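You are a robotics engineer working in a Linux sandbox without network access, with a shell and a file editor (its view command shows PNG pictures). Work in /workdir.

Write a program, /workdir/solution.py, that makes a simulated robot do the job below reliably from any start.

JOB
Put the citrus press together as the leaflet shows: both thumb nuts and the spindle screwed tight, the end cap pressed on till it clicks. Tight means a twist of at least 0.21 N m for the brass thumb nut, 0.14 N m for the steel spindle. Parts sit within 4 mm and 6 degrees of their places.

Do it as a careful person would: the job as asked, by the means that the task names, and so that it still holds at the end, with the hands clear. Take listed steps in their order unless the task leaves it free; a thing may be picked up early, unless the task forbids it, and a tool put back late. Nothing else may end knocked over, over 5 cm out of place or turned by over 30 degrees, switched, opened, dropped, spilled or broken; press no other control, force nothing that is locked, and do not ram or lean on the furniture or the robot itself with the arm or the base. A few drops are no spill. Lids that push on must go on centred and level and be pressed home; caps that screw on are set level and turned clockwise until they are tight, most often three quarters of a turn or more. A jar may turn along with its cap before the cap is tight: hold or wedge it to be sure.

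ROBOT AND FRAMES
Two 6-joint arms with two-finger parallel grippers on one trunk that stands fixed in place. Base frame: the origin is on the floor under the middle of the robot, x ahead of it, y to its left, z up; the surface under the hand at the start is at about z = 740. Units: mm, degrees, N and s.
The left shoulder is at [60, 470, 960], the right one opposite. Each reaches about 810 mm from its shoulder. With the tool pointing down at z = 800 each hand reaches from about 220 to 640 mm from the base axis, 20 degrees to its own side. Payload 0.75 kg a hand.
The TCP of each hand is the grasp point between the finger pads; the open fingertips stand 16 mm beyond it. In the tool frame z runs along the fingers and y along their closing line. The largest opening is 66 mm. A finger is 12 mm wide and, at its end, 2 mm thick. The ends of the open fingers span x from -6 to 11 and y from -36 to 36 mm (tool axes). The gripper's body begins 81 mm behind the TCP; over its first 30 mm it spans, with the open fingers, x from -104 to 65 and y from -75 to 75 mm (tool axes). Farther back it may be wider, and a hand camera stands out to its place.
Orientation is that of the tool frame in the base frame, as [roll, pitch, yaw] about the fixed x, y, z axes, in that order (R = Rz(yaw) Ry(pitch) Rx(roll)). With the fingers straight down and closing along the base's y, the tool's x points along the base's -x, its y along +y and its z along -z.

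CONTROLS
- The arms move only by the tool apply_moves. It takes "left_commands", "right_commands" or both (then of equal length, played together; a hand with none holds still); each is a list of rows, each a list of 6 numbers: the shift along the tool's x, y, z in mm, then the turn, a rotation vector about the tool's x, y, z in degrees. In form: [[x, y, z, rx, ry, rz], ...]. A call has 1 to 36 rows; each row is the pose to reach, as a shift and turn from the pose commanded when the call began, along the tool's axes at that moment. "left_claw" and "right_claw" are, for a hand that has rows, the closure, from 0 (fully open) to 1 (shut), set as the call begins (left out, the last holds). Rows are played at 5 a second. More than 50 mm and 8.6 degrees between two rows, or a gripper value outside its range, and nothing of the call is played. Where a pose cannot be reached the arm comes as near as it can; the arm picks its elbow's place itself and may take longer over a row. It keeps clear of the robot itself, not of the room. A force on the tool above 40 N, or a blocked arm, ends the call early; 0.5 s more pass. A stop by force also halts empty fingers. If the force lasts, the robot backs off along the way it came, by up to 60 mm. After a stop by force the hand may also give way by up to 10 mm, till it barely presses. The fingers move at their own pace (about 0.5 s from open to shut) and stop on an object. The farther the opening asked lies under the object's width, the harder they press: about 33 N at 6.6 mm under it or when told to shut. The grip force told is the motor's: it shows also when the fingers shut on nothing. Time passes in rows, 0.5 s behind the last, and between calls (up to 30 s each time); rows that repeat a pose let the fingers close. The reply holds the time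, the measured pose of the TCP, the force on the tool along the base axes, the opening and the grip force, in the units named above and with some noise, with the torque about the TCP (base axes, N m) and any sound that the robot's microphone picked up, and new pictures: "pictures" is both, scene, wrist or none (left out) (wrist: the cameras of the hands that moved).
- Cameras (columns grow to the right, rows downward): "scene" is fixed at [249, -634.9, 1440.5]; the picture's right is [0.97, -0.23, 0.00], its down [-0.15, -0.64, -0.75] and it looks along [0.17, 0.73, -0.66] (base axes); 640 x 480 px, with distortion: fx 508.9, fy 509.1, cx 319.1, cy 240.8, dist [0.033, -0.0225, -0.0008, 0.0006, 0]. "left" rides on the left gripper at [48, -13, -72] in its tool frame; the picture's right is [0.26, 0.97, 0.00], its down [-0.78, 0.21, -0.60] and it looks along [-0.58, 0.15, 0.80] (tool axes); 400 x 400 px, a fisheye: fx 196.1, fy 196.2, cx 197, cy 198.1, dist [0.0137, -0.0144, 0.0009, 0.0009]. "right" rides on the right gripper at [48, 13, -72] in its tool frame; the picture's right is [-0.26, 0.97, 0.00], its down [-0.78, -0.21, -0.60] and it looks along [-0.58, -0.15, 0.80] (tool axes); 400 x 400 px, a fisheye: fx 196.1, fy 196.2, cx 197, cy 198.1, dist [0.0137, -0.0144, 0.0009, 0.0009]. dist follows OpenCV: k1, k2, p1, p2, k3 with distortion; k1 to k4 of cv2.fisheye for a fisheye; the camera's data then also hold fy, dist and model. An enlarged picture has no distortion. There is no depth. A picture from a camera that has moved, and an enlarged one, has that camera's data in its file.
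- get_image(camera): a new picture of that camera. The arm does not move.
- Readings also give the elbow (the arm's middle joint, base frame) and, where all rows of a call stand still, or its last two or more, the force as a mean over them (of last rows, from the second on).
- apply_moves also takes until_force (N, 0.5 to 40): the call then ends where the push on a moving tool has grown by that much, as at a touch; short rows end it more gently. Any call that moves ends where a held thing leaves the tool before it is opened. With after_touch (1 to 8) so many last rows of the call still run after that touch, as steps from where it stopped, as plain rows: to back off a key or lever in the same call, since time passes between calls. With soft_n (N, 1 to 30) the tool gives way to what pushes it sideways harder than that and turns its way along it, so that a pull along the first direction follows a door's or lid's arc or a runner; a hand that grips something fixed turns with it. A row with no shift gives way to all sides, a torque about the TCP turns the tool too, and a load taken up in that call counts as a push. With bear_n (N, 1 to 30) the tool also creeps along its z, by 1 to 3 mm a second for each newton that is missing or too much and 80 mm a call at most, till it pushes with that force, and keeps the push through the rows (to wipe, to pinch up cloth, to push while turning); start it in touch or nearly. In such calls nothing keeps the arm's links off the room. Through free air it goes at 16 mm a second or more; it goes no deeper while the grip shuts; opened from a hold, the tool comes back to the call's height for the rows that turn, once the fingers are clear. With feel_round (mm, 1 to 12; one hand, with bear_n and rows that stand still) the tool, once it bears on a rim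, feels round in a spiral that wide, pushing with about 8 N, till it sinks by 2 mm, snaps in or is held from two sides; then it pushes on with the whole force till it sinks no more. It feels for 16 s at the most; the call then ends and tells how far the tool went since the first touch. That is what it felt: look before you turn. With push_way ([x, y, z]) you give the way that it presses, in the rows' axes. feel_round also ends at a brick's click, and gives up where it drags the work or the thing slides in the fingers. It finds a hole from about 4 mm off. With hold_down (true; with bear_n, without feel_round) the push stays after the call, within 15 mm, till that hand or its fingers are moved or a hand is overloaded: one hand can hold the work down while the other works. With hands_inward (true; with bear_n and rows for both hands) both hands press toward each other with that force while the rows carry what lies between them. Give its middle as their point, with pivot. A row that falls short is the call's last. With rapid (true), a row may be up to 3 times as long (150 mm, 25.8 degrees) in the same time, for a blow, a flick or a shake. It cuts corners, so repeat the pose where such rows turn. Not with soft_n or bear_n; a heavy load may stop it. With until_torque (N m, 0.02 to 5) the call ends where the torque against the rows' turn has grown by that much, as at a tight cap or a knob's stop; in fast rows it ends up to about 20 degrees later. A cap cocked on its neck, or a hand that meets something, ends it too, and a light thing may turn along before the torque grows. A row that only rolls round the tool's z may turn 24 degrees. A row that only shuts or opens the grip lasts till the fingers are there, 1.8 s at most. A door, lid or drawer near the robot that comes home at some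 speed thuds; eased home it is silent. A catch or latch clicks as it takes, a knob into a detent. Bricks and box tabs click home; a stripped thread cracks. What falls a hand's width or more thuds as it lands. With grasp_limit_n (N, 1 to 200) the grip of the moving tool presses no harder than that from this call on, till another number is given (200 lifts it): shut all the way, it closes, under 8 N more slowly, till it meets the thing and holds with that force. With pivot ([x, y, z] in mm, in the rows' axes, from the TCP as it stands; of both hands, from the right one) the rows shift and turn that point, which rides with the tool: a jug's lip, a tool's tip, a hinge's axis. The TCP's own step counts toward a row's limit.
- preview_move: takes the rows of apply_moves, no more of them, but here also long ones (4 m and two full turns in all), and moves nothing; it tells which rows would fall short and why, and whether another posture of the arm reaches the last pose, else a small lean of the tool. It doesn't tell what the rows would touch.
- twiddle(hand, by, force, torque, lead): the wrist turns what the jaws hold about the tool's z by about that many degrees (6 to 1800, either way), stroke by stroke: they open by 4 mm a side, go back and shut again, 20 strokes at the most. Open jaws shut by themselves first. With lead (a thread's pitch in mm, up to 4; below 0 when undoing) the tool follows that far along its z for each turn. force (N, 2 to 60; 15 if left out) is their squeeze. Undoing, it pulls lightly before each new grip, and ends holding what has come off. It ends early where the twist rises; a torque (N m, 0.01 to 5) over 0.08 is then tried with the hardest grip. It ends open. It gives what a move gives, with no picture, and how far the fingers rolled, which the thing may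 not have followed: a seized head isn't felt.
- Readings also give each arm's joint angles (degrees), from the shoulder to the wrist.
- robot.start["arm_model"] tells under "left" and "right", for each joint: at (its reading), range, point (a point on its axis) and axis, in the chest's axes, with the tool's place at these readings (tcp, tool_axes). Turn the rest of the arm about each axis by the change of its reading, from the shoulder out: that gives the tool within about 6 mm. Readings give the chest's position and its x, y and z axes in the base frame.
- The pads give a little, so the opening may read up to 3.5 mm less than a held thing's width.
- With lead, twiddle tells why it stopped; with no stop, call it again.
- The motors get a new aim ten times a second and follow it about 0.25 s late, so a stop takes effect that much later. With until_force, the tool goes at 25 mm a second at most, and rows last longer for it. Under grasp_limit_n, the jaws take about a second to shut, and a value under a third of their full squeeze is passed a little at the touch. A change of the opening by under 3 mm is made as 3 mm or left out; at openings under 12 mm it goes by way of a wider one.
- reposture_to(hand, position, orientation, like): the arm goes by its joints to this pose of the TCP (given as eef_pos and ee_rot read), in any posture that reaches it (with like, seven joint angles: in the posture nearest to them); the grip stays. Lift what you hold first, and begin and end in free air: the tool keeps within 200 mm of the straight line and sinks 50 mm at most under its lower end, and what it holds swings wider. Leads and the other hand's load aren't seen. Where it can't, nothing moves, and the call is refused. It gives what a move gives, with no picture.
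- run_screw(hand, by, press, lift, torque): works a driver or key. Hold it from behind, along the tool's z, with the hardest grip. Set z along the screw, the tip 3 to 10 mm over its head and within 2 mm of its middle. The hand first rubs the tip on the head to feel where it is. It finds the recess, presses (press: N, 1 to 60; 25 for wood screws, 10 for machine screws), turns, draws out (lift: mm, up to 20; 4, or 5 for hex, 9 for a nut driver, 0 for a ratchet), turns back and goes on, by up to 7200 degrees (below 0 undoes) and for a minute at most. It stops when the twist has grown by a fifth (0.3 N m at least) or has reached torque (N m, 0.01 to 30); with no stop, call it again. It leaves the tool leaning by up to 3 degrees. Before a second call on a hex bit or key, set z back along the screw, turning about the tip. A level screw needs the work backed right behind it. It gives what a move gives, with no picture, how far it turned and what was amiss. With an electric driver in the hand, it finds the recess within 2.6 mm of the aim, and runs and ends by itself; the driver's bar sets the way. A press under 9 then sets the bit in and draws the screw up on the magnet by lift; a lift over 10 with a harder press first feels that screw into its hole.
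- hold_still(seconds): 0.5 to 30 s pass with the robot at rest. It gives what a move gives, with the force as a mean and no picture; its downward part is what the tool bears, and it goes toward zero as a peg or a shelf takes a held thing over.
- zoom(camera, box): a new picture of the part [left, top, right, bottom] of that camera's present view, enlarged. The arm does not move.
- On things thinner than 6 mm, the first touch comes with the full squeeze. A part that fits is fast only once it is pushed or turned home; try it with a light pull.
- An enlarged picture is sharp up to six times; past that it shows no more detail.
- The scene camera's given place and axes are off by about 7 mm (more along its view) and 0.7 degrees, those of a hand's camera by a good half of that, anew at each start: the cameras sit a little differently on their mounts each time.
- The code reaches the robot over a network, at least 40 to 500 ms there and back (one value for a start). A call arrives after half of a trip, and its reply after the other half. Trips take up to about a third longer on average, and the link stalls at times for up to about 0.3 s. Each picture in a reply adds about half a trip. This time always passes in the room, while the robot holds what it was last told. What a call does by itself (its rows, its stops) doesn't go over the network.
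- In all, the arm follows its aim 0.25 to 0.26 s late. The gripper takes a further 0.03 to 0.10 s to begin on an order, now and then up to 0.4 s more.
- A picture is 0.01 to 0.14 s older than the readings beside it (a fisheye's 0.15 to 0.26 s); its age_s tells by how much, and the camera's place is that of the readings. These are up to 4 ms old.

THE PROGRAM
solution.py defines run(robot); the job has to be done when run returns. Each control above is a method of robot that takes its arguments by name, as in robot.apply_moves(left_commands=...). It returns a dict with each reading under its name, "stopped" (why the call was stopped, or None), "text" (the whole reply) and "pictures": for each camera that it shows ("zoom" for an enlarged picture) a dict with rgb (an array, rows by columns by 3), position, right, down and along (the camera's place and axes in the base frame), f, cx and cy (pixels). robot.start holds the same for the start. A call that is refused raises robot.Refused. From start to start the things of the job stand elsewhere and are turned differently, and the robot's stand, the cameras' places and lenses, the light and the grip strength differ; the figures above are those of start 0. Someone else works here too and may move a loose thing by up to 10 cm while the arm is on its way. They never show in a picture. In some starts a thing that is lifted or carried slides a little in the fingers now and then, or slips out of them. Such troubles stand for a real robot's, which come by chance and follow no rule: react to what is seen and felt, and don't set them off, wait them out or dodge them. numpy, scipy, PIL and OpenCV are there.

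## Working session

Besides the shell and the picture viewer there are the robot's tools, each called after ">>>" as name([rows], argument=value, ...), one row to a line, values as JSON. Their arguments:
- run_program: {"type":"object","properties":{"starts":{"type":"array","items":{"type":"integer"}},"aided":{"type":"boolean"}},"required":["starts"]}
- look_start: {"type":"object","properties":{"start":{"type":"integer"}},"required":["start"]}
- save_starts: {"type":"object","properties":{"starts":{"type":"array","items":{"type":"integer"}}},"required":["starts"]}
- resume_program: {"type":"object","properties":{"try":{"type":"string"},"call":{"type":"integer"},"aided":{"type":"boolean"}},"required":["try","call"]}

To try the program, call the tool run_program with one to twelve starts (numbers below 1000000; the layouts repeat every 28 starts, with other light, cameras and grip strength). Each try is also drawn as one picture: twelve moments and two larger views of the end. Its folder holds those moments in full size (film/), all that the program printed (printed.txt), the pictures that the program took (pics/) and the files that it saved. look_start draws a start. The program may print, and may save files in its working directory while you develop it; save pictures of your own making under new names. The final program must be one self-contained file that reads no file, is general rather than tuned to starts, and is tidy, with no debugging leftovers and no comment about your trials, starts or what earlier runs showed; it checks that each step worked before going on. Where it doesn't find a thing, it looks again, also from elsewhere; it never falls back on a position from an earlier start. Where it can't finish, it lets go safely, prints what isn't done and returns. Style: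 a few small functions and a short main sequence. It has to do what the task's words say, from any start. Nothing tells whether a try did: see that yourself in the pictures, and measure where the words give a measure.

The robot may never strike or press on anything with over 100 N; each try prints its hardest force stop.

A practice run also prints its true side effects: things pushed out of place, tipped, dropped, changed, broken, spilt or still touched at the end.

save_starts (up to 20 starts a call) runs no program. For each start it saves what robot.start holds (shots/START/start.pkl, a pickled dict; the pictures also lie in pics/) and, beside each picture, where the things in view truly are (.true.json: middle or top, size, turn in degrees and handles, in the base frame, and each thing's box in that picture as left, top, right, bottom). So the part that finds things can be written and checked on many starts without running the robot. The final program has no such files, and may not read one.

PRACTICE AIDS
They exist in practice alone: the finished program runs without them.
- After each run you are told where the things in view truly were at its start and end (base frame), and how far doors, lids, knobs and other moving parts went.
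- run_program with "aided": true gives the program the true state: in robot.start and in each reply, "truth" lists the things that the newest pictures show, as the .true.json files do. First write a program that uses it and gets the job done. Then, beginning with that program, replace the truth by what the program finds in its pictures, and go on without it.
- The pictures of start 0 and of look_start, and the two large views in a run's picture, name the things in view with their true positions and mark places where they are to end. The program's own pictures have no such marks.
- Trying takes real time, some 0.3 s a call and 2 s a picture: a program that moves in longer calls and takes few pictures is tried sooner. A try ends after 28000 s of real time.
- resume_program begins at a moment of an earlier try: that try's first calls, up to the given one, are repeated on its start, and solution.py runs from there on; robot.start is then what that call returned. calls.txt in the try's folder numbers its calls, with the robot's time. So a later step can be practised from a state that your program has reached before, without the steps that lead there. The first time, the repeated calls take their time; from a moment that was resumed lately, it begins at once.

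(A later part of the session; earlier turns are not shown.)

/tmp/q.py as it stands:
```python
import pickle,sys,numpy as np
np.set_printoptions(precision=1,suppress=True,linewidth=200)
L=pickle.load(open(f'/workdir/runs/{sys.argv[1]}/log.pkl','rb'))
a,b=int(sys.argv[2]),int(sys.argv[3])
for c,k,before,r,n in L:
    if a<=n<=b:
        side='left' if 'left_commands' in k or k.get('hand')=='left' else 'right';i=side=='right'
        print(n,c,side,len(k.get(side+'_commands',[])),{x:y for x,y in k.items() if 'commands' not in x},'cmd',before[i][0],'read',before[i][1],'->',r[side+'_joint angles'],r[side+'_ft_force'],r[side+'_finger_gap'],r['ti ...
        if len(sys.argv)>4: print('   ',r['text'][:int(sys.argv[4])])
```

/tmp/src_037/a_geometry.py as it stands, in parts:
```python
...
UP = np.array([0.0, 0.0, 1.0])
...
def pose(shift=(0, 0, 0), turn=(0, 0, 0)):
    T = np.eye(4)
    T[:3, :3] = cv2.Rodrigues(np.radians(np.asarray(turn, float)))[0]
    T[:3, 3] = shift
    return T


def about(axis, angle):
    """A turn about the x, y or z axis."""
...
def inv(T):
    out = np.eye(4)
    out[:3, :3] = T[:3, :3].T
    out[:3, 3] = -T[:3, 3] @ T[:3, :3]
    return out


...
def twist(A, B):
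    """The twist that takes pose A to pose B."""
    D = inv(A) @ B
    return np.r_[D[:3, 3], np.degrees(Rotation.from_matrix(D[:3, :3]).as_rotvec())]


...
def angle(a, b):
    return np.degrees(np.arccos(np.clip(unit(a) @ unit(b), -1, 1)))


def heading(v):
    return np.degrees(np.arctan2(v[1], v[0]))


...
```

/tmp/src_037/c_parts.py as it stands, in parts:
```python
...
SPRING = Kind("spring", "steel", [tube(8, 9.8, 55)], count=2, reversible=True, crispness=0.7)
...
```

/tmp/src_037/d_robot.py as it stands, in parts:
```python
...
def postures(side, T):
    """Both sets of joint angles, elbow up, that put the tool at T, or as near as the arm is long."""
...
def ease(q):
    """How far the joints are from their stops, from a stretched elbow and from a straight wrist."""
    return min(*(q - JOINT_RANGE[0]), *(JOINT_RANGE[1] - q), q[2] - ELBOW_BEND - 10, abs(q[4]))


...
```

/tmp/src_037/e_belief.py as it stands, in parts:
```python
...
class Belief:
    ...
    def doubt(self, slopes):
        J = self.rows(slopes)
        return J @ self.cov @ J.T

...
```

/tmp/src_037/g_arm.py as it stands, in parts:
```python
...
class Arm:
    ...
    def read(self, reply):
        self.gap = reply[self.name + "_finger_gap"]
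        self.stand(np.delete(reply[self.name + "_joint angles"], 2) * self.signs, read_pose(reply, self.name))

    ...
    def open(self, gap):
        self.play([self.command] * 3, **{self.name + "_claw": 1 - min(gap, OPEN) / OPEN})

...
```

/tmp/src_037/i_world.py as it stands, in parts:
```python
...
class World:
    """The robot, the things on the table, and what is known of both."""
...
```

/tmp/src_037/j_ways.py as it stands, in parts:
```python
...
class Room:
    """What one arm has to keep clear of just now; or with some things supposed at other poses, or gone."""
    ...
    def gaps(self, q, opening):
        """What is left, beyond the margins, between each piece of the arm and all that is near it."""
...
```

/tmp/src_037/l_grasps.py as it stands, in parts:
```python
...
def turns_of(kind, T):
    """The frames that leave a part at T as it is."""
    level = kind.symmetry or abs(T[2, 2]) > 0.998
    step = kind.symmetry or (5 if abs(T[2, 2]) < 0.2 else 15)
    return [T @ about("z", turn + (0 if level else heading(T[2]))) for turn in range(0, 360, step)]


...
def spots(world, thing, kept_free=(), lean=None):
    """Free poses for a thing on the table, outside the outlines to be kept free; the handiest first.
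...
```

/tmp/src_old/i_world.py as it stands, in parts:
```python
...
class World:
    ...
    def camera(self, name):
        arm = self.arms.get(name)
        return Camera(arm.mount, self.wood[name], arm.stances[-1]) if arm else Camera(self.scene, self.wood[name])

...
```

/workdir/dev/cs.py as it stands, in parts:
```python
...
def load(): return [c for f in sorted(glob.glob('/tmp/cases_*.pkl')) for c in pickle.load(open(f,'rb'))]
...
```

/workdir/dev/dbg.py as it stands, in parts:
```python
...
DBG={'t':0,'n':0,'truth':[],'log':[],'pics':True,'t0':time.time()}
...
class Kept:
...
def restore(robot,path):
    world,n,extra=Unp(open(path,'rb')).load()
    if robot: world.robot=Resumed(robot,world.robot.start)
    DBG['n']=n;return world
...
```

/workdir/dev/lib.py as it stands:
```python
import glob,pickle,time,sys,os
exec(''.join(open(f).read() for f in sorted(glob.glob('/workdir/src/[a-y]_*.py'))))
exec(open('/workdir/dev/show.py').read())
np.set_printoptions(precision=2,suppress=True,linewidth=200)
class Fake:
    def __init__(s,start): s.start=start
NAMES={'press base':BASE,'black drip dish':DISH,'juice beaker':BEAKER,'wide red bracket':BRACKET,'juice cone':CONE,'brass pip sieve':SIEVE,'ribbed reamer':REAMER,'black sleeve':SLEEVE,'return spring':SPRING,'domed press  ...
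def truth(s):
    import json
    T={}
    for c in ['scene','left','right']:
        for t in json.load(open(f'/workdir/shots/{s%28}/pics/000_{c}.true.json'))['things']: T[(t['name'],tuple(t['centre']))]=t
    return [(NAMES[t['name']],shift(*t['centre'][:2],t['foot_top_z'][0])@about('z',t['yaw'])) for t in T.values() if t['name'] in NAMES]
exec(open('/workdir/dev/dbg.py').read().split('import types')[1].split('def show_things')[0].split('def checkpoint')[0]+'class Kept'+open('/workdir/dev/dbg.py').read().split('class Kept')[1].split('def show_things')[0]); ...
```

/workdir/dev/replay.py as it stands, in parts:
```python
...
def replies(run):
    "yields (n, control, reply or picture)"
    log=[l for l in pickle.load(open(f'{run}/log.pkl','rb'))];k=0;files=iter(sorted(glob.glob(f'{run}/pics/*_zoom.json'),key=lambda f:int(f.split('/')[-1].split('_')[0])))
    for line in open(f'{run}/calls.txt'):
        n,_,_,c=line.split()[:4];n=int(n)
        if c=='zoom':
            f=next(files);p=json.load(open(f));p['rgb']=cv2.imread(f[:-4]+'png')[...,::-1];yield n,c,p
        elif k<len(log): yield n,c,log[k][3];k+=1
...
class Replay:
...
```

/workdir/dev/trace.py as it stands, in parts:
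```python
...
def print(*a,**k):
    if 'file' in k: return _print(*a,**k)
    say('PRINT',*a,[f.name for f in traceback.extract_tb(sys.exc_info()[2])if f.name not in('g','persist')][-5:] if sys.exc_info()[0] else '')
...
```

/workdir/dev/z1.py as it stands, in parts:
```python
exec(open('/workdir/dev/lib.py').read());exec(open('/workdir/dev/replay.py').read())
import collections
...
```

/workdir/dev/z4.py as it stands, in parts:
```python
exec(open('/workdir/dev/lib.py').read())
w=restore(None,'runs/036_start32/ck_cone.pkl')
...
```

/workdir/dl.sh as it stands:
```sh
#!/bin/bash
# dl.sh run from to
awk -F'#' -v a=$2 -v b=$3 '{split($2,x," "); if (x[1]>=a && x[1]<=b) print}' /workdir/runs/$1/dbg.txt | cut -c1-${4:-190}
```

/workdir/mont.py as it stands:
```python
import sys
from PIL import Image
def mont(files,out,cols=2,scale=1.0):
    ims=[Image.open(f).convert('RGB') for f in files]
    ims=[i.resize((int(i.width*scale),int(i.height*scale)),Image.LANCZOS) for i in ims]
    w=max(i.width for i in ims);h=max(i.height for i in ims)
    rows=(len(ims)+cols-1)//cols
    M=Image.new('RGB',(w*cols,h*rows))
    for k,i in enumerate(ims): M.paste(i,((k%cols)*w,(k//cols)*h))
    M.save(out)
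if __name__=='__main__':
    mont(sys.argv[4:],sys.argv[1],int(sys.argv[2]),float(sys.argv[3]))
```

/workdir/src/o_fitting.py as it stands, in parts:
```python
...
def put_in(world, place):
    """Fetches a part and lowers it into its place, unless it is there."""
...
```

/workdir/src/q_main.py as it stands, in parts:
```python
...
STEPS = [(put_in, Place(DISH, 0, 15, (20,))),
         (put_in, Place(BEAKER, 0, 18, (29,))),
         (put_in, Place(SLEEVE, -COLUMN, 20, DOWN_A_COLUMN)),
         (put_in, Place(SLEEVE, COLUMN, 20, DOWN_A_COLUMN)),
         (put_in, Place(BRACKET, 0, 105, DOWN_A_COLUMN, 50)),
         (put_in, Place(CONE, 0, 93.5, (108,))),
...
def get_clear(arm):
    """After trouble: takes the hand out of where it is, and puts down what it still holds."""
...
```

View /tmp/m.png

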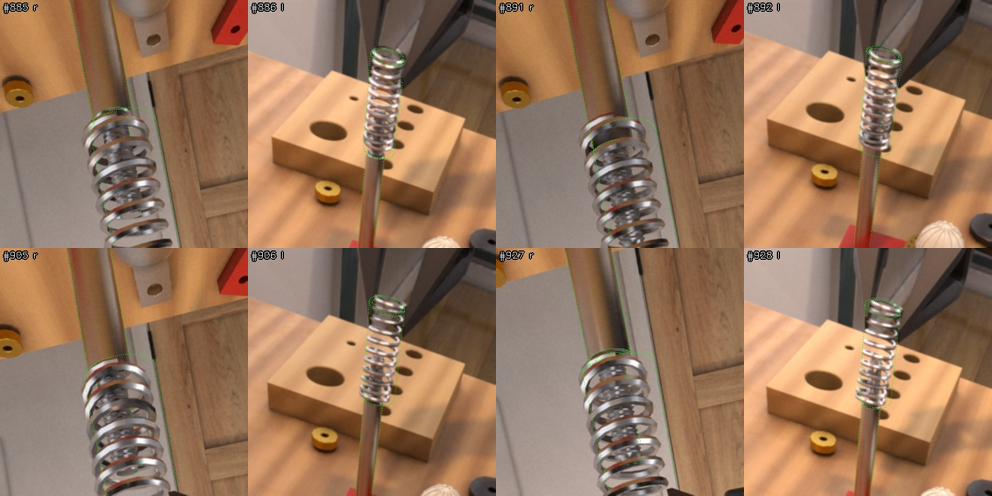

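```bash
cd /workdir; cat > dev/rp.py <<'EOF'
exec(open('/workdir/dev/lib.py').read());exec(open('/workdir/dev/replay.py').read())
def replay_from(run,ck):
    w=restore(None,f'runs/{run}/ck_{ck}.pkl');r=Replay('runs/'+run,w.robot.start)
    for n,c,_ in r.it:
        if n>=DBG['n']: break
    w.robot=r;return w
EOF
cat > /tmp/a.py <<'EOF'
exec(open('/workdir/dev/rp.py').read())
w=replay_from('038_start38','spring-')
_ref=World.refine
def refine(s,v,t,*a,**k):
    r=_ref(s,v,t,*a,**k)
    if t.kind is SPRING and t.parent in s.arms:
        print(v.camera.arm.name[0],r,twist(t.parent.hold.pose,about('z',heading(t.parent.hold.pose[:2,1])-heading(inv(t.local)[:2,1]))@inv(t.local)),np.sqrt(s.belief.doubt({t:np.eye(6)}).diagonal()))
    return r
World.refine=refine
try: put_in(w,STEPS[9][1])
except Trouble as e: print(e)
a=w.arms[1]
try: get_clear(a)
except Trouble as e: print(e)
w.robot=Kept(w.robot.start);pickle.dump((w,0,0),open('/tmp/w38.pkl','wb'))
EOF
time python3 /tmp/a.py
```

```text
r True [-0.74  0.1  -0.73 -0.08  3.71  0.11] [0.47 0.93 0.42 0.42 0.39 1.48]
r True [ 0.23 -0.75 -3.77  0.35  0.09 -0.49] [0.5  1.06 0.41 0.36 0.34 2.22]
r True [ 0.16 -1.   -3.49  0.34  0.13 -0.48] [0.43 0.88 0.36 0.33 0.3  2.22]
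l True [ 0.29 -0.92 -3.94  0.33  0.2  -0.47] [0.37 0.73 0.32 0.28 0.29 2.22]
r True [ 0.19 -1.09 -3.92  0.5  -0.68 -0.72] [0.39 0.79 0.35 0.55 0.33 2.29]
l True [ 0.17 -1.07 -3.9   0.48 -0.5  -0.69] [0.35 0.68 0.32 0.43 0.3  2.29]
r True [ 1.47 -1.26 -2.99  0.63 -1.51 -0.92] [0.43 0.93 0.34 0.89 0.4  2.47]
l True [ 1.58 -1.14 -4.03  0.59 -0.93 -0.86] [0.35 0.7  0.31 0.49 0.32 2.47]
r True [ 1.42 -1.09 -3.95  0.59 -1.54 -0.87] [0.36 0.74 0.31 0.66 0.34 2.5 ]
l True [ 1.58 -1.02 -4.38  0.59 -1.55 -0.87] [0.33 0.61 0.29 0.45 0.31 2.5 ]
r True [ 3.34 -1.34 -4.34  0.75 -0.2  -1.08] [0.45 1.01 0.37 1.09 0.45 2.76]
l True [ 3.97 -1.21 -5.46  0.75 -0.77 -1.08] [0.35 0.7  0.32 0.56 0.33 2.76]
r True [ 3.78 -1.34 -8.07  0.75  4.32 -0.99] [0.58 1.31 0.52 0.34 0.34 4.07]
r True [ 3.93 -1.43 -8.7   0.77  4.3  -1.02] [0.48 1.05 0.46 0.34 0.3  2.42]
l True [ 4.11 -1.3  -9.42  0.79  4.3  -1.04] [0.32 0.64 0.32 0.3  0.29 2.39]
r True [ 8.34 -0.77 -7.49  0.85 -2.22 -1.26] [0.48 1.2  0.37 0.73 0.37 3.26]
l False [ 8.35 -0.76 -7.53  0.85 -2.22 -1.26] [0.48 1.2  0.37 0.73 0.37 3.26]
l True [ 8.22 -0.66 -7.81  0.86 -1.67 -1.27] [0.34 0.76 0.3  0.49 0.33 3.25]
r True [ 5.19 -0.58 -8.22  0.96 -1.99 -1.42] [0.53 1.32 0.39 0.62 0.38 4.4 ]
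r True [ 4.84 -0.67 -7.59  0.96 -2.2  -1.42] [0.43 1.05 0.34 0.57 0.34 3.61]
l True [ 5.93 -0.28 -9.87  0.97 -2.67 -1.46] [0.33 0.69 0.28 0.42 0.31 3.57]
r True [ 8.72 -0.4  -8.16  1.12 -4.66 -1.75] [0.45 1.2  0.32 0.96 0.4  4.08]
l True [ 8.8  -0.47 -7.42  1.16 -5.53 -1.83] [0.33 0.78 0.28 0.5  0.33 4.08]
r True [ 9.01 -0.44 -8.59  1.05 -6.88 -1.7 ] [0.51 1.37 0.31 0.52 0.37 4.8 ]
r True [ 9.14 -0.45 -8.52  1.06 -6.93 -1.73] [0.42 1.09 0.27 0.47 0.33 4.78]
l True [ 8.68 -0.55 -7.67  1.08 -6.9  -1.76] [0.33 0.73 0.25 0.4  0.32 4.77]
r True [ 11.04  -1.11  -5.35   1.07 -13.74  -1.99] [0.44 1.11 0.26 0.54 0.37 5.19]
l True [ 11.71  -0.92  -6.53   1.06 -13.38  -1.97] [0.35 0.8  0.26 0.43 0.34 5.17]
r True [ 11.4   -1.36  -8.3    1.05 -20.87  -2.29] [0.52 1.39 0.28 0.74 0.4  3.3 ]
the spring does not go inreplay diverged at 934: asked hold_still, recorded reposture_to

real	0m10.652s
user	0m14.232s
sys	0m0.542s
```

```bash
cd /workdir; sed -i 's/^try: get_clear(a)/try: [get_clear(b) for b in w.arms]/' /tmp/a.py; python3 /tmp/a.py | tail -3; cat > /tmp/b.py <<'EOF'
exec(open('/workdir/dev/rp.py').read())
w=restore(None,'/tmp/w38.pkl');arm=w.arms[1];t=arm.held
print(arm.hold.pose, arm.hold.opening, angle(arm.hold.pose[:3,2],-UP))
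for lean in (0,90,20,40,180):
    S=spots(w,t,(),lean);print(lean,len(S))
    for spot in S[:2]:
        room=Room(arm,{t:spot});r2=Room(arm,{t:None})
        out=[]
        for f in turns_of(t.kind,spot):
            T=f@arm.hold.pose
            if T[2,2]<-.3:
                for q in postures(-1,T):
                    if ease(q)>0: out.append((round(room.gaps(q,arm.hold.opening).min(),1),round(r2.gaps(q,arm.hold.opening).min(),1)))
        print(sorted(out)[-3:])
EOF
python3 /tmp/b.py
```

```text
the spring does not go in
r True [ 12.03  -1.38  -8.87   1.26 -18.72  -2.64] [0.52 1.18 0.26 0.5  0.39 3.56]
there is no place to put the spring down
[[ -0.03  -0.96   0.27  -4.64]
 [ -0.28   0.27   0.92 -21.58]
 [ -0.96  -0.05  -0.28  49.42]
 [  0.     0.     0.     1.  ]] 36.0 73.74527802193218
0 84
[]
[]
90 475
[]
[]
20 601
[]
[]
40 543
[]
[]
180 84
[]
[]
```

```bash
cd /workdir; grep -m1 MISSING runs/038_start31/dbg.txt | cut -c1-600; ./dl.sh 038_start31 868 882 175 | cut -c8-; ./dl.sh 038_start31 972 980 175 | cut -c8-;  ./dl.sh 038_start31 1268 1295 175 | cut -c8-; python3 /tmp/q.py 038_start31 876 879 0 | cut -c1-250 | grep -v '^ *$'; python3 - <<'EOF'
import pickle
for l in pickle.load(open('runs/038_start31/log.pkl','rb')):
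    if l[4] in (878,979): print([x for x in l[3]['text'].split('\n') if 'short' in x])
EOF
```

```text
 110.7 #118 base(603,123,0) sleev(385,65,0) brack(533,370,-0) reame(331,-204,0) rack(558,-121,-0) nut(715,257,-0) bridg(348,308,-0) dish(658,445,0) cap(373,170,-0) handw(441,205,-0) cone(328,-69,0) nut(607,329,0) plate(442,347,0) beake(749,405,0) sleev(418,-230,-0) sieve(371,-89,-0) sprin(643,11,-0) sprin(449,86,-0) spind(454,21,13,T90) MISSING []
#868     follow r 25 to [ 20. -19. 138. -83. -49.  63.] dq [-0.1  0.6  0.2 -0.5  0.4  0.5]
#869 PICK spring left [643.  11.] -> [474. 292. 853.] tilt 55 cost 7.4
#870     follow l 26 to [-45.  62.  38.  42.  37. -54.] dq [-0.2  0.2 -0.9  0.1  0.  -0.4]
#873   look l r40 rack 0.86 n216 s0.6; spring 0.74 n189 s1.4
#874     go l by [ -0.3   4.  -67.1] err [-0.8  0.2 -4.2] 0.51 F [-5.  6.  2.] 
#875   look l r40 rack 0.87 n286 s2.9; spring 0.58 n217 s2.0
#876     go l by [3.7 0.1 3.9] err [-0.3 -0.1 -1.2] 0.38 F [-5.  5.  2.] 
#877     go l by [  0.3   0.1 -25.6] err [ 2.2 -0.6 14. ] 1.33 F [ 1. -1.  1.] 
#878 PRINT Trouble: the left arm fell short ['go', 'follow', 'follow', 'play', 'act']
#880     go l by [ 0.  0. 15.] err [ -3.3   2.1 -14.8] 1.48 F [ 5. -7. -5.] 
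#881     go l by [ 4.4 -3.8 91. ] err [ 2.5 -0.   4.9] 0.78 F [ 3. -4. -4.] 
#882     follow l 20 to [-10. -30. 121. -16.  65.  35.] dq [ 0.3  0.4  0.3 -0.3  0.2  1. ]
#974   look l r40 rack 0.83 n218 s0.5; spring 0.69 n195 s0.5
#975     go l by [  1.    2.7 -66.3] err [-0.  -0.  -0.4] 0.25 F [-6.  5.  2.] 
#976   look l r40 rack 0.85 n288 s2.2; spring 0.61 n212 s1.4
#977     go l by [ 2.5  0.3 -0.3] err [-0.3  0.  -0.6] 0.20 F [-6.  6.  2.] 
#978     go l by [  0.3  -0.  -26.2] err [ 0.9 -0.7 11.8] 0.51 F [-0.  2.  3.] 
#979 PRINT Trouble: the left arm fell short ['go', 'follow', 'follow', 'play', 'act']
#1269     follow r 25 to [ 20. -19. 138. -83. -50.  63.] dq [ 0.3  0.2 -0.1 -0.  -0.   0.1]
#1270 PICK spring left [643.  11.] -> [474. 292. 853.] tilt 55 cost 9.8
#1272     follow l 35 to [-41.  56.  50.  25.  21. 150.] dq [-0.2  0.2 -0.2  0.6 -0.1 -0.4]
#1275   look l r40 rack 0.83 n161 s0.9; spring 0.72 n228 s1.7
#1276     go l by [  0.7   2.9 -56.9] err [-0.9  0.8 -4.5] 0.33 F [-0. -0.  1.] 
#1277   look l r40 rack 0.87 n114 s0.8; spring 0.63 n224 s1.8
#1278     go l by [ 1.4 -0.8  3.8] err [ 0.  -0.4 -1.1] 0.25 F [ 0. -1. -1.] 
#1279     go l by [ -0.    0.4 -32.3] err [-0.   0.4 -0.8] 0.32 F [-4.  4.  4.] 
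#1281     go l by [ 0.  0. 15.] err [-0.8  0.6 -0.4] 0.31 F [ 5. -6. -5.] 
#1282     go l by [-0.9 -1.  75.9] err [ 0.1  0.5 -0.1] 0.38 F [-0.  0. -3.] 
#1283   look l r40 spring 0.63 n156 s0.8
#1283   held gap 18.5 in hand [-0.78 -0.12  0.7   0.54 -0.15  0.77]
#1287     follow l 61 to [ -1.   8.  99. -58.  73. -81.] dq [-0.1  0.2 -0.4  0.6  0.2 -0.3]
#1289   look l r40 spring 0.64 n152 s0.8
#1290   look l r30 base 0.62 n160 s0.8; spring 0.69 n218 s0.6
#1291   look r r30 base 0.72 n231 s0.6; spring 0.45 n64 s0.6
#1292     go l by [  0.4  -0.7 -19.7] err [ 0.5  0.3 -0.6] 0.22 F [1. 2. 1.] 
#1293   look l r30 base 0.72 n162 s0.6; spring 0.76 n223 s0.9
#1294   look r r30 base 0.76 n241 s0.8; spring 0.46 n56 s0.6
#1295     go l by [-0.5 -1.1 -1.7] err [-0.7 -0.2 -1.3] 0.48 F [-0.  0.  1.] 
876 apply_moves left 2 {} cmd [-44.7  67.7  37.4  49.5  33.7 -64.1] read [-44.9  68.2  38.1  48.9  34.  -63.4] -> [44.6, 68.7, 0.0, 36.9, -48.1, 34.1, 62.8] [-5.1, 4.9, 2.5] 35.6 1201.7
877 apply_moves left 5 {} cmd [-44.5  68.4  35.4  48.1  34.4 -62.5] read [-44.6  68.6  36.9  48.2  34.1 -62.9] -> [44.6, 70.3, 0.0, 36.5, -51.5, 32.7, 66.6] [1.2, -0.9, 0.8] 35.6 1203.2
878 apply_moves left 3 {} cmd [-44.5  67.3  36.6  52.3  32.5 -67.9] read [-44.6  70.3  36.4  51.5  32.7 -66.7] -> [44.6, 70.3, 0.0, 38.2, -52.2, 31.9, 67.4] [0.4, -1.4, 0.0] 35.6 1204.0
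879 apply_moves left 3 {'left_claw': np.float64(0.4545454545454546)} cmd [-44.5  68.9  37.3  52.1  31.9 -67.4] read [-44.6  70.3  38.1  52.1  31.8 -67.4] -> [44.6, 70.3, 0.0, 38.3, -52.2, 31.9, 67.5] [1.2, -1.3, 0.7] 35.6 1205.2
['left hand out of reach, approached as far as the arm can: row 1 (row 1: joint 2 at its end (1 is at the shoulder); short by 22.0 mm and 2.0 degrees)']
['left hand out of reach, approached as far as the arm can: row 1 (row 1: joint 2 at its end (1 is at the shoulder); short by 19.0 mm and 1.0 degrees)']
```

```bash
cd /workdir; python3 - <<'EOF'
import pickle,glob,numpy as np
for d in sorted(glob.glob('runs/03[68]_*')):
    L=pickle.load(open(d+'/log.pkl','rb'))
    out=[]
    for h in ('left','right'):
        Q=np.array([l[3][h+'_joint angles'] for l in L])
        out.append((h,Q[:,1].max(),L[Q[:,1].argmax()][4],Q[:,5].max(),Q[:,3].min()))
    print(d,out,[(l[4],x[x.find('(')+1:][:60]) for l in L for x in l[3]['text'].split('\n') if 'short by' in x and float(x.split('short by ')[1].split()[0])>4][:4])
EOF
```

```text
runs/036_start14 [('left', np.float64(56.5), 369, np.float64(105.4), np.float64(11.4)), ('right', np.float64(70.7), 1692, np.float64(110.3), np.float64(13.6))] [(1646, 'row 4: the arm is stretched; short by 11.0 mm and 2.0 degree')]
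runs/036_start20 [('left', np.float64(68.0), 237, np.float64(108.8), np.float64(29.4)), ('right', np.float64(59.8), 345, np.float64(98.9), np.float64(33.8))] []
runs/036_start21 [('left', np.float64(54.9), 217, np.float64(103.1), np.float64(34.7)), ('right', np.float64(54.9), 1191, np.float64(102.0), np.float64(34.8))] []
runs/036_start24 [('left', np.float64(61.5), 321, np.float64(109.8), np.float64(13.2)), ('right', np.float64(49.8), 841, np.float64(105.7), np.float64(15.5))] []
runs/036_start25 [('left', np.float64(59.5), 209, np.float64(103.2), np.float64(16.3)), ('right', np.float64(66.2), 670, np.float64(106.7), np.float64(12.5))] []
runs/036_start26 [('left', np.float64(54.1), 210, np.float64(109.5), np.float64(34.7)), ('right', np.float64(55.6), 601, np.float64(101.5), np.float64(26.2))] []
runs/036_start27 [('left', np.float64(59.1), 787, np.float64(103.8), np.float64(35.7)), ('right', np.float64(63.7), 417, np.float64(99.9), np.float64(35.4))] []
runs/036_start28 [('left', np.float64(69.7), 508, np.float64(105.7), np.float64(12.4)), ('right', np.float64(70.7), 1465, np.float64(106.1), np.float64(11.9))] [(1465, 'row 3: joint 2 at its end (1 is at the shoulder); short by 7'), (1466, 'row 1: joint 2 at its end (1 is at the shoulder); short by 1'), (1575, 'row 2: joint 2 at its end (1 is at the shoulder); short by 9'), (1683, 'row 2: joint 2 at its end (1 is at the shoulder); short by 7')]
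runs/036_start29 [('left', np.float64(68.8), 291, np.float64(106.0), np.float64(12.3)), ('right', np.float64(50.5), 343, np.float64(106.3), np.float64(15.5))] []
runs/036_start30 [('left', np.float64(65.6), 164, np.float64(108.4), np.float64(30.4)), ('right', np.float64(48.9), 602, np.float64(100.9), np.float64(34.6))] []
runs/036_start32 [('left', np.float64(67.7), 1107, np.float64(107.7), np.float64(14.4)), ('right', np.float64(58.7), 1806, np.float64(106.4), np.float64(12.7))] []
runs/036_start33 [('left', np.float64(65.6), 1176, np.float64(105.3), np.float64(34.6)), ('right', np.float64(60.3), 300, np.float64(98.4), np.float64(35.3))] []
runs/038_start31 [('left', np.float64(70.6), 978, np.float64(108.2), np.float64(13.5)), ('right', np.float64(51.6), 414, np.float64(109.3), np.float64(12.5))] [(877, 'row 4: joint 2 at its end (1 is at the shoulder); short by 7'), (878, 'row 1: joint 2 at its end (1 is at the shoulder); short by 2'), (978, 'row 4: joint 2 at its end (1 is at the shoulder); short by 7'), (979, 'row 1: joint 2 at its end (1 is at the shoulder); short by 1')]
runs/038_start34 [('left', np.float64(62.1), 1236, np.float64(103.5), np.float64(35.0)), ('right', np.float64(67.8), 642, np.float64(101.8), np.float64(33.8))] []
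runs/038_start35 [('left', np.float64(69.9), 666, np.float64(116.3), np.float64(28.7)), ('right', np.float64(61.9), 1557, np.float64(98.9), np.float64(34.3))] []
runs/038_start36 [('left', np.float64(59.7), 232, np.float64(105.9), np.float64(36.5)), ('right', np.float64(58.3), 581, np.float64(101.1), np.float64(36.6))] []
runs/038_start37 [('left', np.float64(68.0), 1274, np.float64(105.1), np.float64(12.7)), ('right', np.float64(65.8), 355, np.float64(103.0), np.float64(11.4))] []
runs/038_start38 [('left', np.float64(52.1), 175, np.float64(106.1), np.float64(12.7)), ('right', np.float64(53.7), 599, np.float64(105.3), np.float64(12.4))] [(236, "row 2: the arm would meet the robot's body; short by 10.0 mm"), (239, "row 1: the arm would meet the robot's body; short by 19.0 mm"), (241, "row 2: the arm would meet the robot's body; short by 7.0 mm ")]
runs/038_start39 [('left', np.float64(69.1), 212, np.float64(112.6), np.float64(23.5)), ('right', np.float64(68.8), 1952, np.float64(100.4), np.float64(35.3))] []
runs/038_start40 [('left', np.float64(55.4), 1415, np.float64(104.9), np.float64(12.5)), ('right', np.float64(69.7), 775, np.float64(105.4), np.float64(13.2))] []
runs/038_start41 [('left', np.float64(65.4), 389, np.float64(103.6), np.float64(13.4)), ('right', np.float64(67.7), 1553, np.float64(105.2), np.float64(11.3))] []
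runs/038_start42 [('left', np.float64(55.5), 564, np.float64(103.6), np.float64(14.6)), ('right', np.float64(66.2), 1389, np.float64(108.3), np.float64(14.4))] []
runs/038_start43 [('left', np.float64(69.3), 210, np.float64(107.3), np.float64(12.4)), ('right', np.float64(49.8), 1091, np.float64(109.5), np.float64(14.2))] [(648, "row 7: the arm can't take that pose from this posture; short")]
runs/038_start56 [('left', np.float64(55.6), 1003, np.float64(104.4), np.float64(14.6)), ('right', np.float64(69.3), 1416, np.float64(103.7), np.float64(16.4))] []
```

```bash
cd /workdir; ./dl.sh 038_start31 1925 1957 190 | grep -v follow | cut -c8-; echo; ./dl.sh 038_start41 1318 1358 190 | grep -v follow | cut -c8-
```

```text
#1926     go l by [ 0.  0. 15.] err [ 0.   0.8 -0.5] 0.22 F [ 4. -5. -4.] 
#1927     go l by [-0.1 -0.2 76.8] err [ 0.  -0.1 -0.1] 0.21 F [ 0. -0. -3.] 
#1928   look l r49 rack 0.86 n260 s1.0; handwheel 0.67 n213 s1.6
#1928   held gap 54.2 in hand [ 1.5  -0.25 -0.49 -0.01 -1.6   0.01]
#1931   look l r49 base 0.86 n17 s0.2; nut 0.76 n71 s0.4; bridge 0.85 n170 s1.1; nut 0.85 n27 s0.6; spindle 0.76 n92 s1.6; handwheel 0.64 n218 s0.7
#1932   look l r37 nut 0.71 n41 s0.4; spindle 0.88 n140 s2.5; handwheel 0.69 n327 s1.3
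#1933   look r r37 base 0.78 n66 s0.2; nut 0.68 n75 s0.5; nut 0.71 n99 s0.7; spindle 0.72 n130 s0.8; handwheel 0.64 n84 s2.8
#1934     go l by [ 1.   0.7 -0.9] err [-0.8 -0.7 -0.1] 0.40 F [ 5. -3.  0.] 
#1935   look l r37 nut 0.63 n54 s0.5; spindle 0.74 n144 s2.8; handwheel 0.69 n324 s1.9
#1936   look r r37 base 0.76 n66 s0.1; nut 0.66 n74 s0.5; nut 0.73 n99 s0.3; spindle 0.70 n135 s0.6; handwheel 0.56 n76 s1.3
#1937     go l by [ 1.3  1.  -3.8] err [-0.3 -0.6 -0.1] 0.08 F [ 5. -3.  1.] 
#1938     go l by [  0.3   0.6 -10.9] err [ 0.4  0.7 -0.3] 0.12 F [0. 0. 3.] T
#1939   look l r37 bridge 0.91 n169 s0.8; nut 0.90 n20 s0.4; spindle 0.73 n92 s1.6; handwheel 0.69 n322 s2.2
#1940   look r r37 base 0.76 n63 s0.1; nut 0.63 n77 s0.5; bridge 0.91 n197 s1.0; nut 0.68 n99 s0.4; spindle 0.73 n106 s0.3; handwheel 0.59 n77 s1.4
#1940  gate 260.7 handwheel offset [ 0.23 -7.48  1.02] [ 0.13  0.18 -7.48]
#1941     go l by [ 0.4 -0.4 -9.9] err [ 0.1  0.9 -0.6] 0.26 F [0. 0. 2.] T
#1942     go l by [-0.1 -0.9 -8.4] err [0.7 1.  3.2] 0.26 F [-4.  3.  8.] T
#1943   look l r37 bridge 0.90 n163 s2.1; nut 0.85 n27 s0.6; spindle 0.56 n79 s0.9; handwheel 0.68 n304 s1.8
#1944   look r r37 base 0.77 n62 s0.2; nut 0.69 n48 s0.3; bridge 0.90 n191 s1.0; nut 0.70 n93 s0.5; spindle 0.74 n70 s0.3; handwheel 0.45 n74 s1.0
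#1946     go l by [ 0.  0. 25.] err [ 0.9 -0.5  0.7] 0.19 F [ 1.  0. -2.] 
#1947     go l by [-1.6 -1.   5. ] err [0.4 0.4 0.5] 0.21 F [-5.  2. -2.] 
#1950   look l r51 base 0.76 n81 s0.6; nut 0.76 n104 s1.0; bridge 0.85 n289 s1.5; nut 0.68 n116 s0.8; plate 0.63 n95 s0.9; spindle 0.48 n124 s0.4; handwheel 0.61 n234 s2.3
#1951   look r r51 base 0.75 n62 s0.2; nut 0.66 n45 s0.1; bridge 0.93 n198 s0.8; nut 0.74 n92 s0.8; plate 0.62 n274 s1.0; spindle 0.64 n114 s0.4; X handwheel 0.29 n111 s3.0
#1953   support 0.49
#1953   support 0.39
#1953  LOOKS_SEATED False handwheel offset [2.32 3.81 3.53] [2.05 1.09 3.81]
#1954   look l r51 base 0.93 n57 s0.4; nut 0.76 n111 s0.8; bridge 0.82 n300 s1.4; nut 0.76 n115 s1.3; plate 0.65 n55 s0.7; spindle 0.54 n118 s0.3; handwheel 0.62 n235 s1.0
#1955   look r r51 base 0.76 n62 s0.2; nut 0.69 n42 s0.4; bridge 0.93 n193 s1.0; nut 0.75 n91 s0.9; plate 0.62 n266 s0.6; spindle 0.59 n116 s0.3; X handwheel 0.40 n110 s3.0
#1957   support 0.49
#1957   support 0.35
#1957  LOOKS_SEATED False handwheel offset [4.11 4.27 3.57] [3.11 2.69 4.27]
#1957 PRINT Trouble: the handwheel does not sit in its place ['put_in', 'release', 'inspect']

#1318   look r r49 handwheel 0.70 n202 s0.3; spindle 0.71 n197 s1.9; bridge 0.98 n113 s0.8; nut 0.68 n31 s0.3
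#1319   look r r37 handwheel 0.72 n303 s2.4; spindle 0.65 n235 s1.5; nut 0.73 n48 s0.4
#1320   look l r37 base 0.95 n22 s0.3; X handwheel 0.40 n177 s2.8; spindle 0.60 n154 s0.8; nut 0.87 n119 s0.3; nut 0.78 n93 s0.6
#1321   look l r49 base 0.96 n25 s0.3; X handwheel 0.39 n173 s2.9; spindle 0.59 n154 s0.7; bridge 0.93 n94 s1.2; nut 0.86 n115 s0.2; nut 0.79 n94 s0.4
#1322   look l r63 base 0.96 n26 s0.6; handwheel 0.50 n139 s1.0; spindle 0.63 n163 s0.6; bridge 0.82 n121 s0.6; nut 0.86 n110 s0.6; nut 0.77 n117 s0.4
#1323     go r by [ 2.8 -1.1 -5.6] err [-0.4 -0.2  1. ] 0.14 F [-4. -5. -1.] 
#1324   look r r37 handwheel 0.68 n299 s2.4; spindle 0.77 n202 s2.5
#1325   look l r37 base 0.96 n26 s0.5; handwheel 0.46 n171 s2.7; spindle 0.62 n146 s0.6; nut 0.84 n117 s0.3; nut 0.78 n109 s0.4
#1326     go r by [ 0.3 -0.2 -3.1] err [ 0.2 -0.  -0.1] 0.19 F [4. 7. 0.] 
#1327     go r by [ -0.2   0.  -10.9] err [ 0.  -0.3  5.9] 0.45 F [4. 6. 3.] T
#1327  WIGGLE handwheel offset [0.15 5.93 0.43] [-0.08 -0.13  5.93]
#1329     go r by [-0.   0.3 -4. ] err [0.  0.6 2.9] 0.28 F [-0. -1.  1.] T
#1330     go r by [-0.  -0.6 -4.8] err [-0.4  0.3  3.3] 0.11 F [5. 8. 0.] T
#1330  wiggled handwheel offset [0.53 3.3  0.09] [0.1  0.52 3.3 ]
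#1331   look r r37 handwheel 0.81 n279 s4.5; spindle 0.79 n235 s2.5; bridge 0.95 n116 s0.6; nut 0.60 n15 s0.5
#1332   look l r37 base 0.92 n37 s0.4; X handwheel 0.44 n175 s3.4; spindle 0.58 n115 s0.6; bridge 0.76 n215 s1.4; nut 0.82 n102 s0.2; nut 0.73 n141 s0.3
#1333   look l r49 base 0.91 n34 s0.3; handwheel 0.46 n178 s3.7; spindle 0.61 n120 s0.5; bridge 0.74 n215 s1.5; nut 0.83 n102 s0.3; nut 0.74 n144 s0.5
#1334     go r by [-1.5 -5.3  9. ] err [0.3 0.1 0. ] 0.23 F [5. 7. 0.] T
#1335   look r r49 handwheel 0.80 n203 s0.6; spindle 0.67 n244 s2.1; bridge 0.97 n100 s0.5; nut 0.88 n57 s0.7
#1336   look r r37 handwheel 0.89 n303 s0.6; spindle 0.56 n227 s1.7; nut 0.79 n90 s0.8
#1337   look l r37 base 0.96 n25 s0.4; handwheel 0.60 n170 s2.9; spindle 0.59 n141 s1.0; nut 0.86 n115 s0.9; nut 0.76 n114 s0.8
#1338     go r by [-0.8 -1.3 -3. ] err [-0.3 -0.2 -0.7] 0.31 F [ 5.  7. -0.] 
#1339     go r by [  0.3   0.2 -10.3] err [-0.   0.7  4.2] 0.41 F [-2. -4.  7.] T
#1340   look r r37 handwheel 0.83 n222 s2.3; spindle 0.82 n240 s2.1; bridge 0.95 n64 s1.4; nut 0.76 n75 s0.5
#1341   look l r37 base 0.97 n34 s0.5; handwheel 0.58 n179 s1.7; spindle 0.55 n130 s0.7; bridge 0.70 n196 s1.4; nut 0.83 n95 s0.2; nut 0.73 n143 s0.4
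#1341  gate 260.7 handwheel offset [ 0.97 -3.33  1.86] [ 0.95  0.22 -3.33]
#1342     go r by [ -0.4  -1.5 -14.4] err [-0.9 -0.6  6.7] 0.58 F [ 4.  5. -0.] T
#1343     go r by [  0.9   0.6 -15.7] err [-1.  -0.   3.9] 0.52 F [-7. -8.  7.] T
#1344   look r r37 base 0.74 n35 s0.4; handwheel 0.80 n167 s1.9; spindle 0.68 n178 s1.0; bridge 0.96 n42 s0.2; nut 0.83 n214 s0.9
#1345   look l r37 base 0.84 n39 s0.5; handwheel 0.52 n163 s2.0; spindle 0.43 n80 s0.3; bridge 0.73 n265 s2.4; nut 0.76 n149 s0.4
#1347     go r by [ 0.  0. 25.] err [1.1 1.2 6.8] 0.38 F [ 0.  0. -2.] 
#1348     go r by [-2.3  3.2  6.7] err [ 0.5 -0.2  0. ] 0.33 F [-5. -6. -3.] 
#1351   look l r51 base 0.87 n53 s0.6; handwheel 0.53 n207 s1.8; spindle 0.43 n62 s0.5; bridge 0.65 n260 s1.3; nut 0.86 n112 s0.9; plate 0.79 n161 s1.9; nut 0.74 n147 s0.7
#1352   look r r51 base 0.90 n43 s0.7; X handwheel 0.41 n93 s2.7; spindle 0.55 n64 s1.0; bridge 0.88 n172 s2.0; nut 0.82 n126 s2.7; plate 0.41 n198 s1.1
#1354   support 0.48
#1354   support 0.40
#1354  LOOKS_SEATED False handwheel offset [ 2.92 -2.2   9.36] [ 1.75  2.34 -2.2 ]
#1355   look l r51 base 0.84 n52 s0.3; handwheel 0.52 n216 s0.7; spindle 0.41 n55 s0.8; bridge 0.66 n255 s1.0; nut 0.88 n116 s1.0; plate 0.74 n191 s1.9; nut 0.71 n153 s0.8
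#1356   look r r51 base 0.90 n56 s1.5; X handwheel 0.37 n95 s2.6; spindle 0.53 n88 s0.9; bridge 0.88 n170 s1.3; nut 0.81 n129 s2.0; plate 0.38 n184 s1.3
#1358   support 0.50
#1358   support 0.43
#1358  LOOKS_SEATED False handwheel offset [ 3.83 -1.94  9.19] [ 2.35  3.02 -1.94]
#1358 PRINT Trouble: the handwheel does not sit in its place ['put_in', 'release', 'inspect']
```

```bash
cd /workdir; python3 mont.py /tmp/m.png 4 0.9 runs/038_start31/v{1943,1950,1951,1954}.jpg runs/038_start41/v{1344,1345,1351,1352}.jpg
```

```text
(no output)
```

View /tmp/m.png

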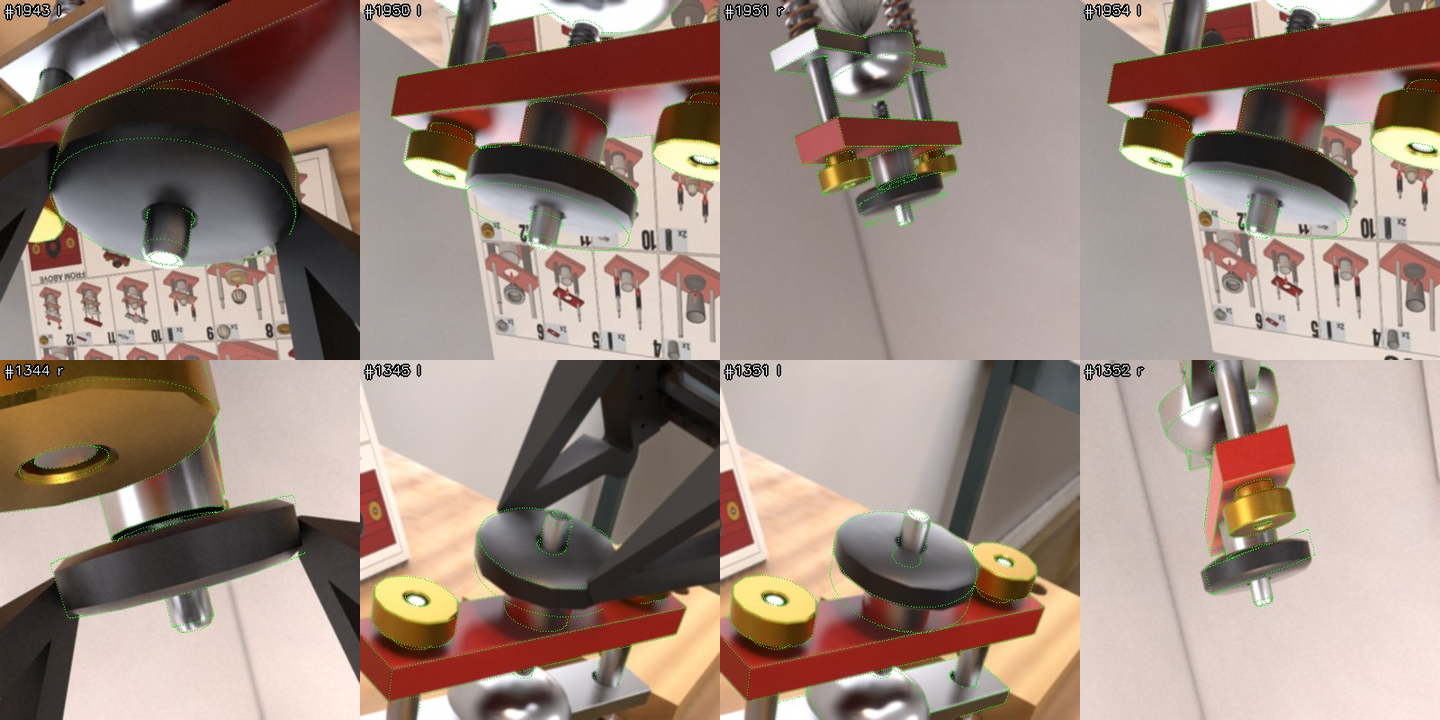

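```bash
cd /workdir; python3 - <<'EOF'
import json,glob
print([t for t in json.load(open('shots/3/pics/000_scene.true.json'))['things'] if 'wheel' in t['name']])
EOF
cat > /tmp/a.py <<'EOF'
exec(open('/workdir/dev/rp.py').read())
want={'038_start41':(1344,1331,1351,1340),'038_start31':(1943,1950)}
ims=[]
for run,ns in want.items():
    for n,c,p in replies('runs/'+run):
        if n in ns: ims.append(cv2.resize(cv2.LUT(np.ascontiguousarray(p['rgb'][...,::-1]),np.uint8(255*(np.arange(256)/255)**0.6)),(520,520),interpolation=cv2.INTER_CUBIC))
cv2.imwrite('/tmp/m.png',np.vstack([np.hstack(ims[:3]),np.hstack(ims[3:])]))
EOF
python3 /tmp/a.py; cat dev/pfit.py | head -50
```

```text
[{'name': 'black handwheel', 'centre': [438.0, 205.0, 746.0], 'size': [56.0, 56.0, 12.0], 'yaw': 40.0, 'tilt': 0, 'foot_top_z': [740.0, 752.0], 'box': [291, 281, 311, 300]}]
def pfit(build,x,sigma,widths=(10,8,6,4,3,3,2,2),px=5):
    "build(x)->list of (view,solids,M)"
    x=np.array(x,float);x0=x.copy();sigma=np.array(sigma,float)
    for w in widths:
        B=build(x);Bs=[build(x+1e-5*e) for e in np.eye(len(x))];J=[];D=[];W=[]
        for k,(v,s,m) in enumerate(B):
            eye=inv(m)[:3,3];step=max(.41,px*np.linalg.norm(m[:3,3])/v.f[0])*1.0123
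            E=np.vstack([a.edges(eye,step) for a in s]);u,n=sight(v,m,E);ok=v.sees(u)&~hidden(E[:,:3],eye,s)
            if hasattr(v,'mask'): ok[ok]=~v.mask[u[ok,1].astype(int),u[ok,0].astype(int)]
            if not ok.any(): continue
            d,wt=snap(v,u[ok],n[ok],w);cols=[]
            for b in Bs:
                if b[k][1] is s or all(same(a,c) for a,c in zip(b[k][1],s)): E2=E
                else: E2=np.vstack([a.edges(eye,step) for a in b[k][1]])
                if len(E2)!=len(E): E2=E
                cols.append(((v.proj(apply(b[k][2],E2[ok,:3]))-u[ok])*n[ok]).sum(1)*1e5)
            J.append(np.array(cols).T);D.append(d);W.append(wt)
        J,D,W=np.vstack(J),np.concatenate(D),np.concatenate(W);dx=0*x
        for c in(.6*w,.4*w,.3*w,.3*w):
            r=D-J@dx;ww=W/(1+(r/c)**2)**2;H=J.T@(J*ww[:,None])+np.diag(sigma**-2.)
            dx=np.linalg.solve(H,J.T@(ww*D)-(x-x0)/sigma**2)
        x=x+dx
    return x,np.sqrt(np.diag(inv(H)))
def same(a,b):
    if isinstance(a,Lathe): return (a.p==b.p).all() and (a.c==b.c).all()
    return (a.hx,a.hy,a.z0,a.z1,list(a.holes))==(b.hx,b.hy,b.z0,b.z1,list(b.holes))
```

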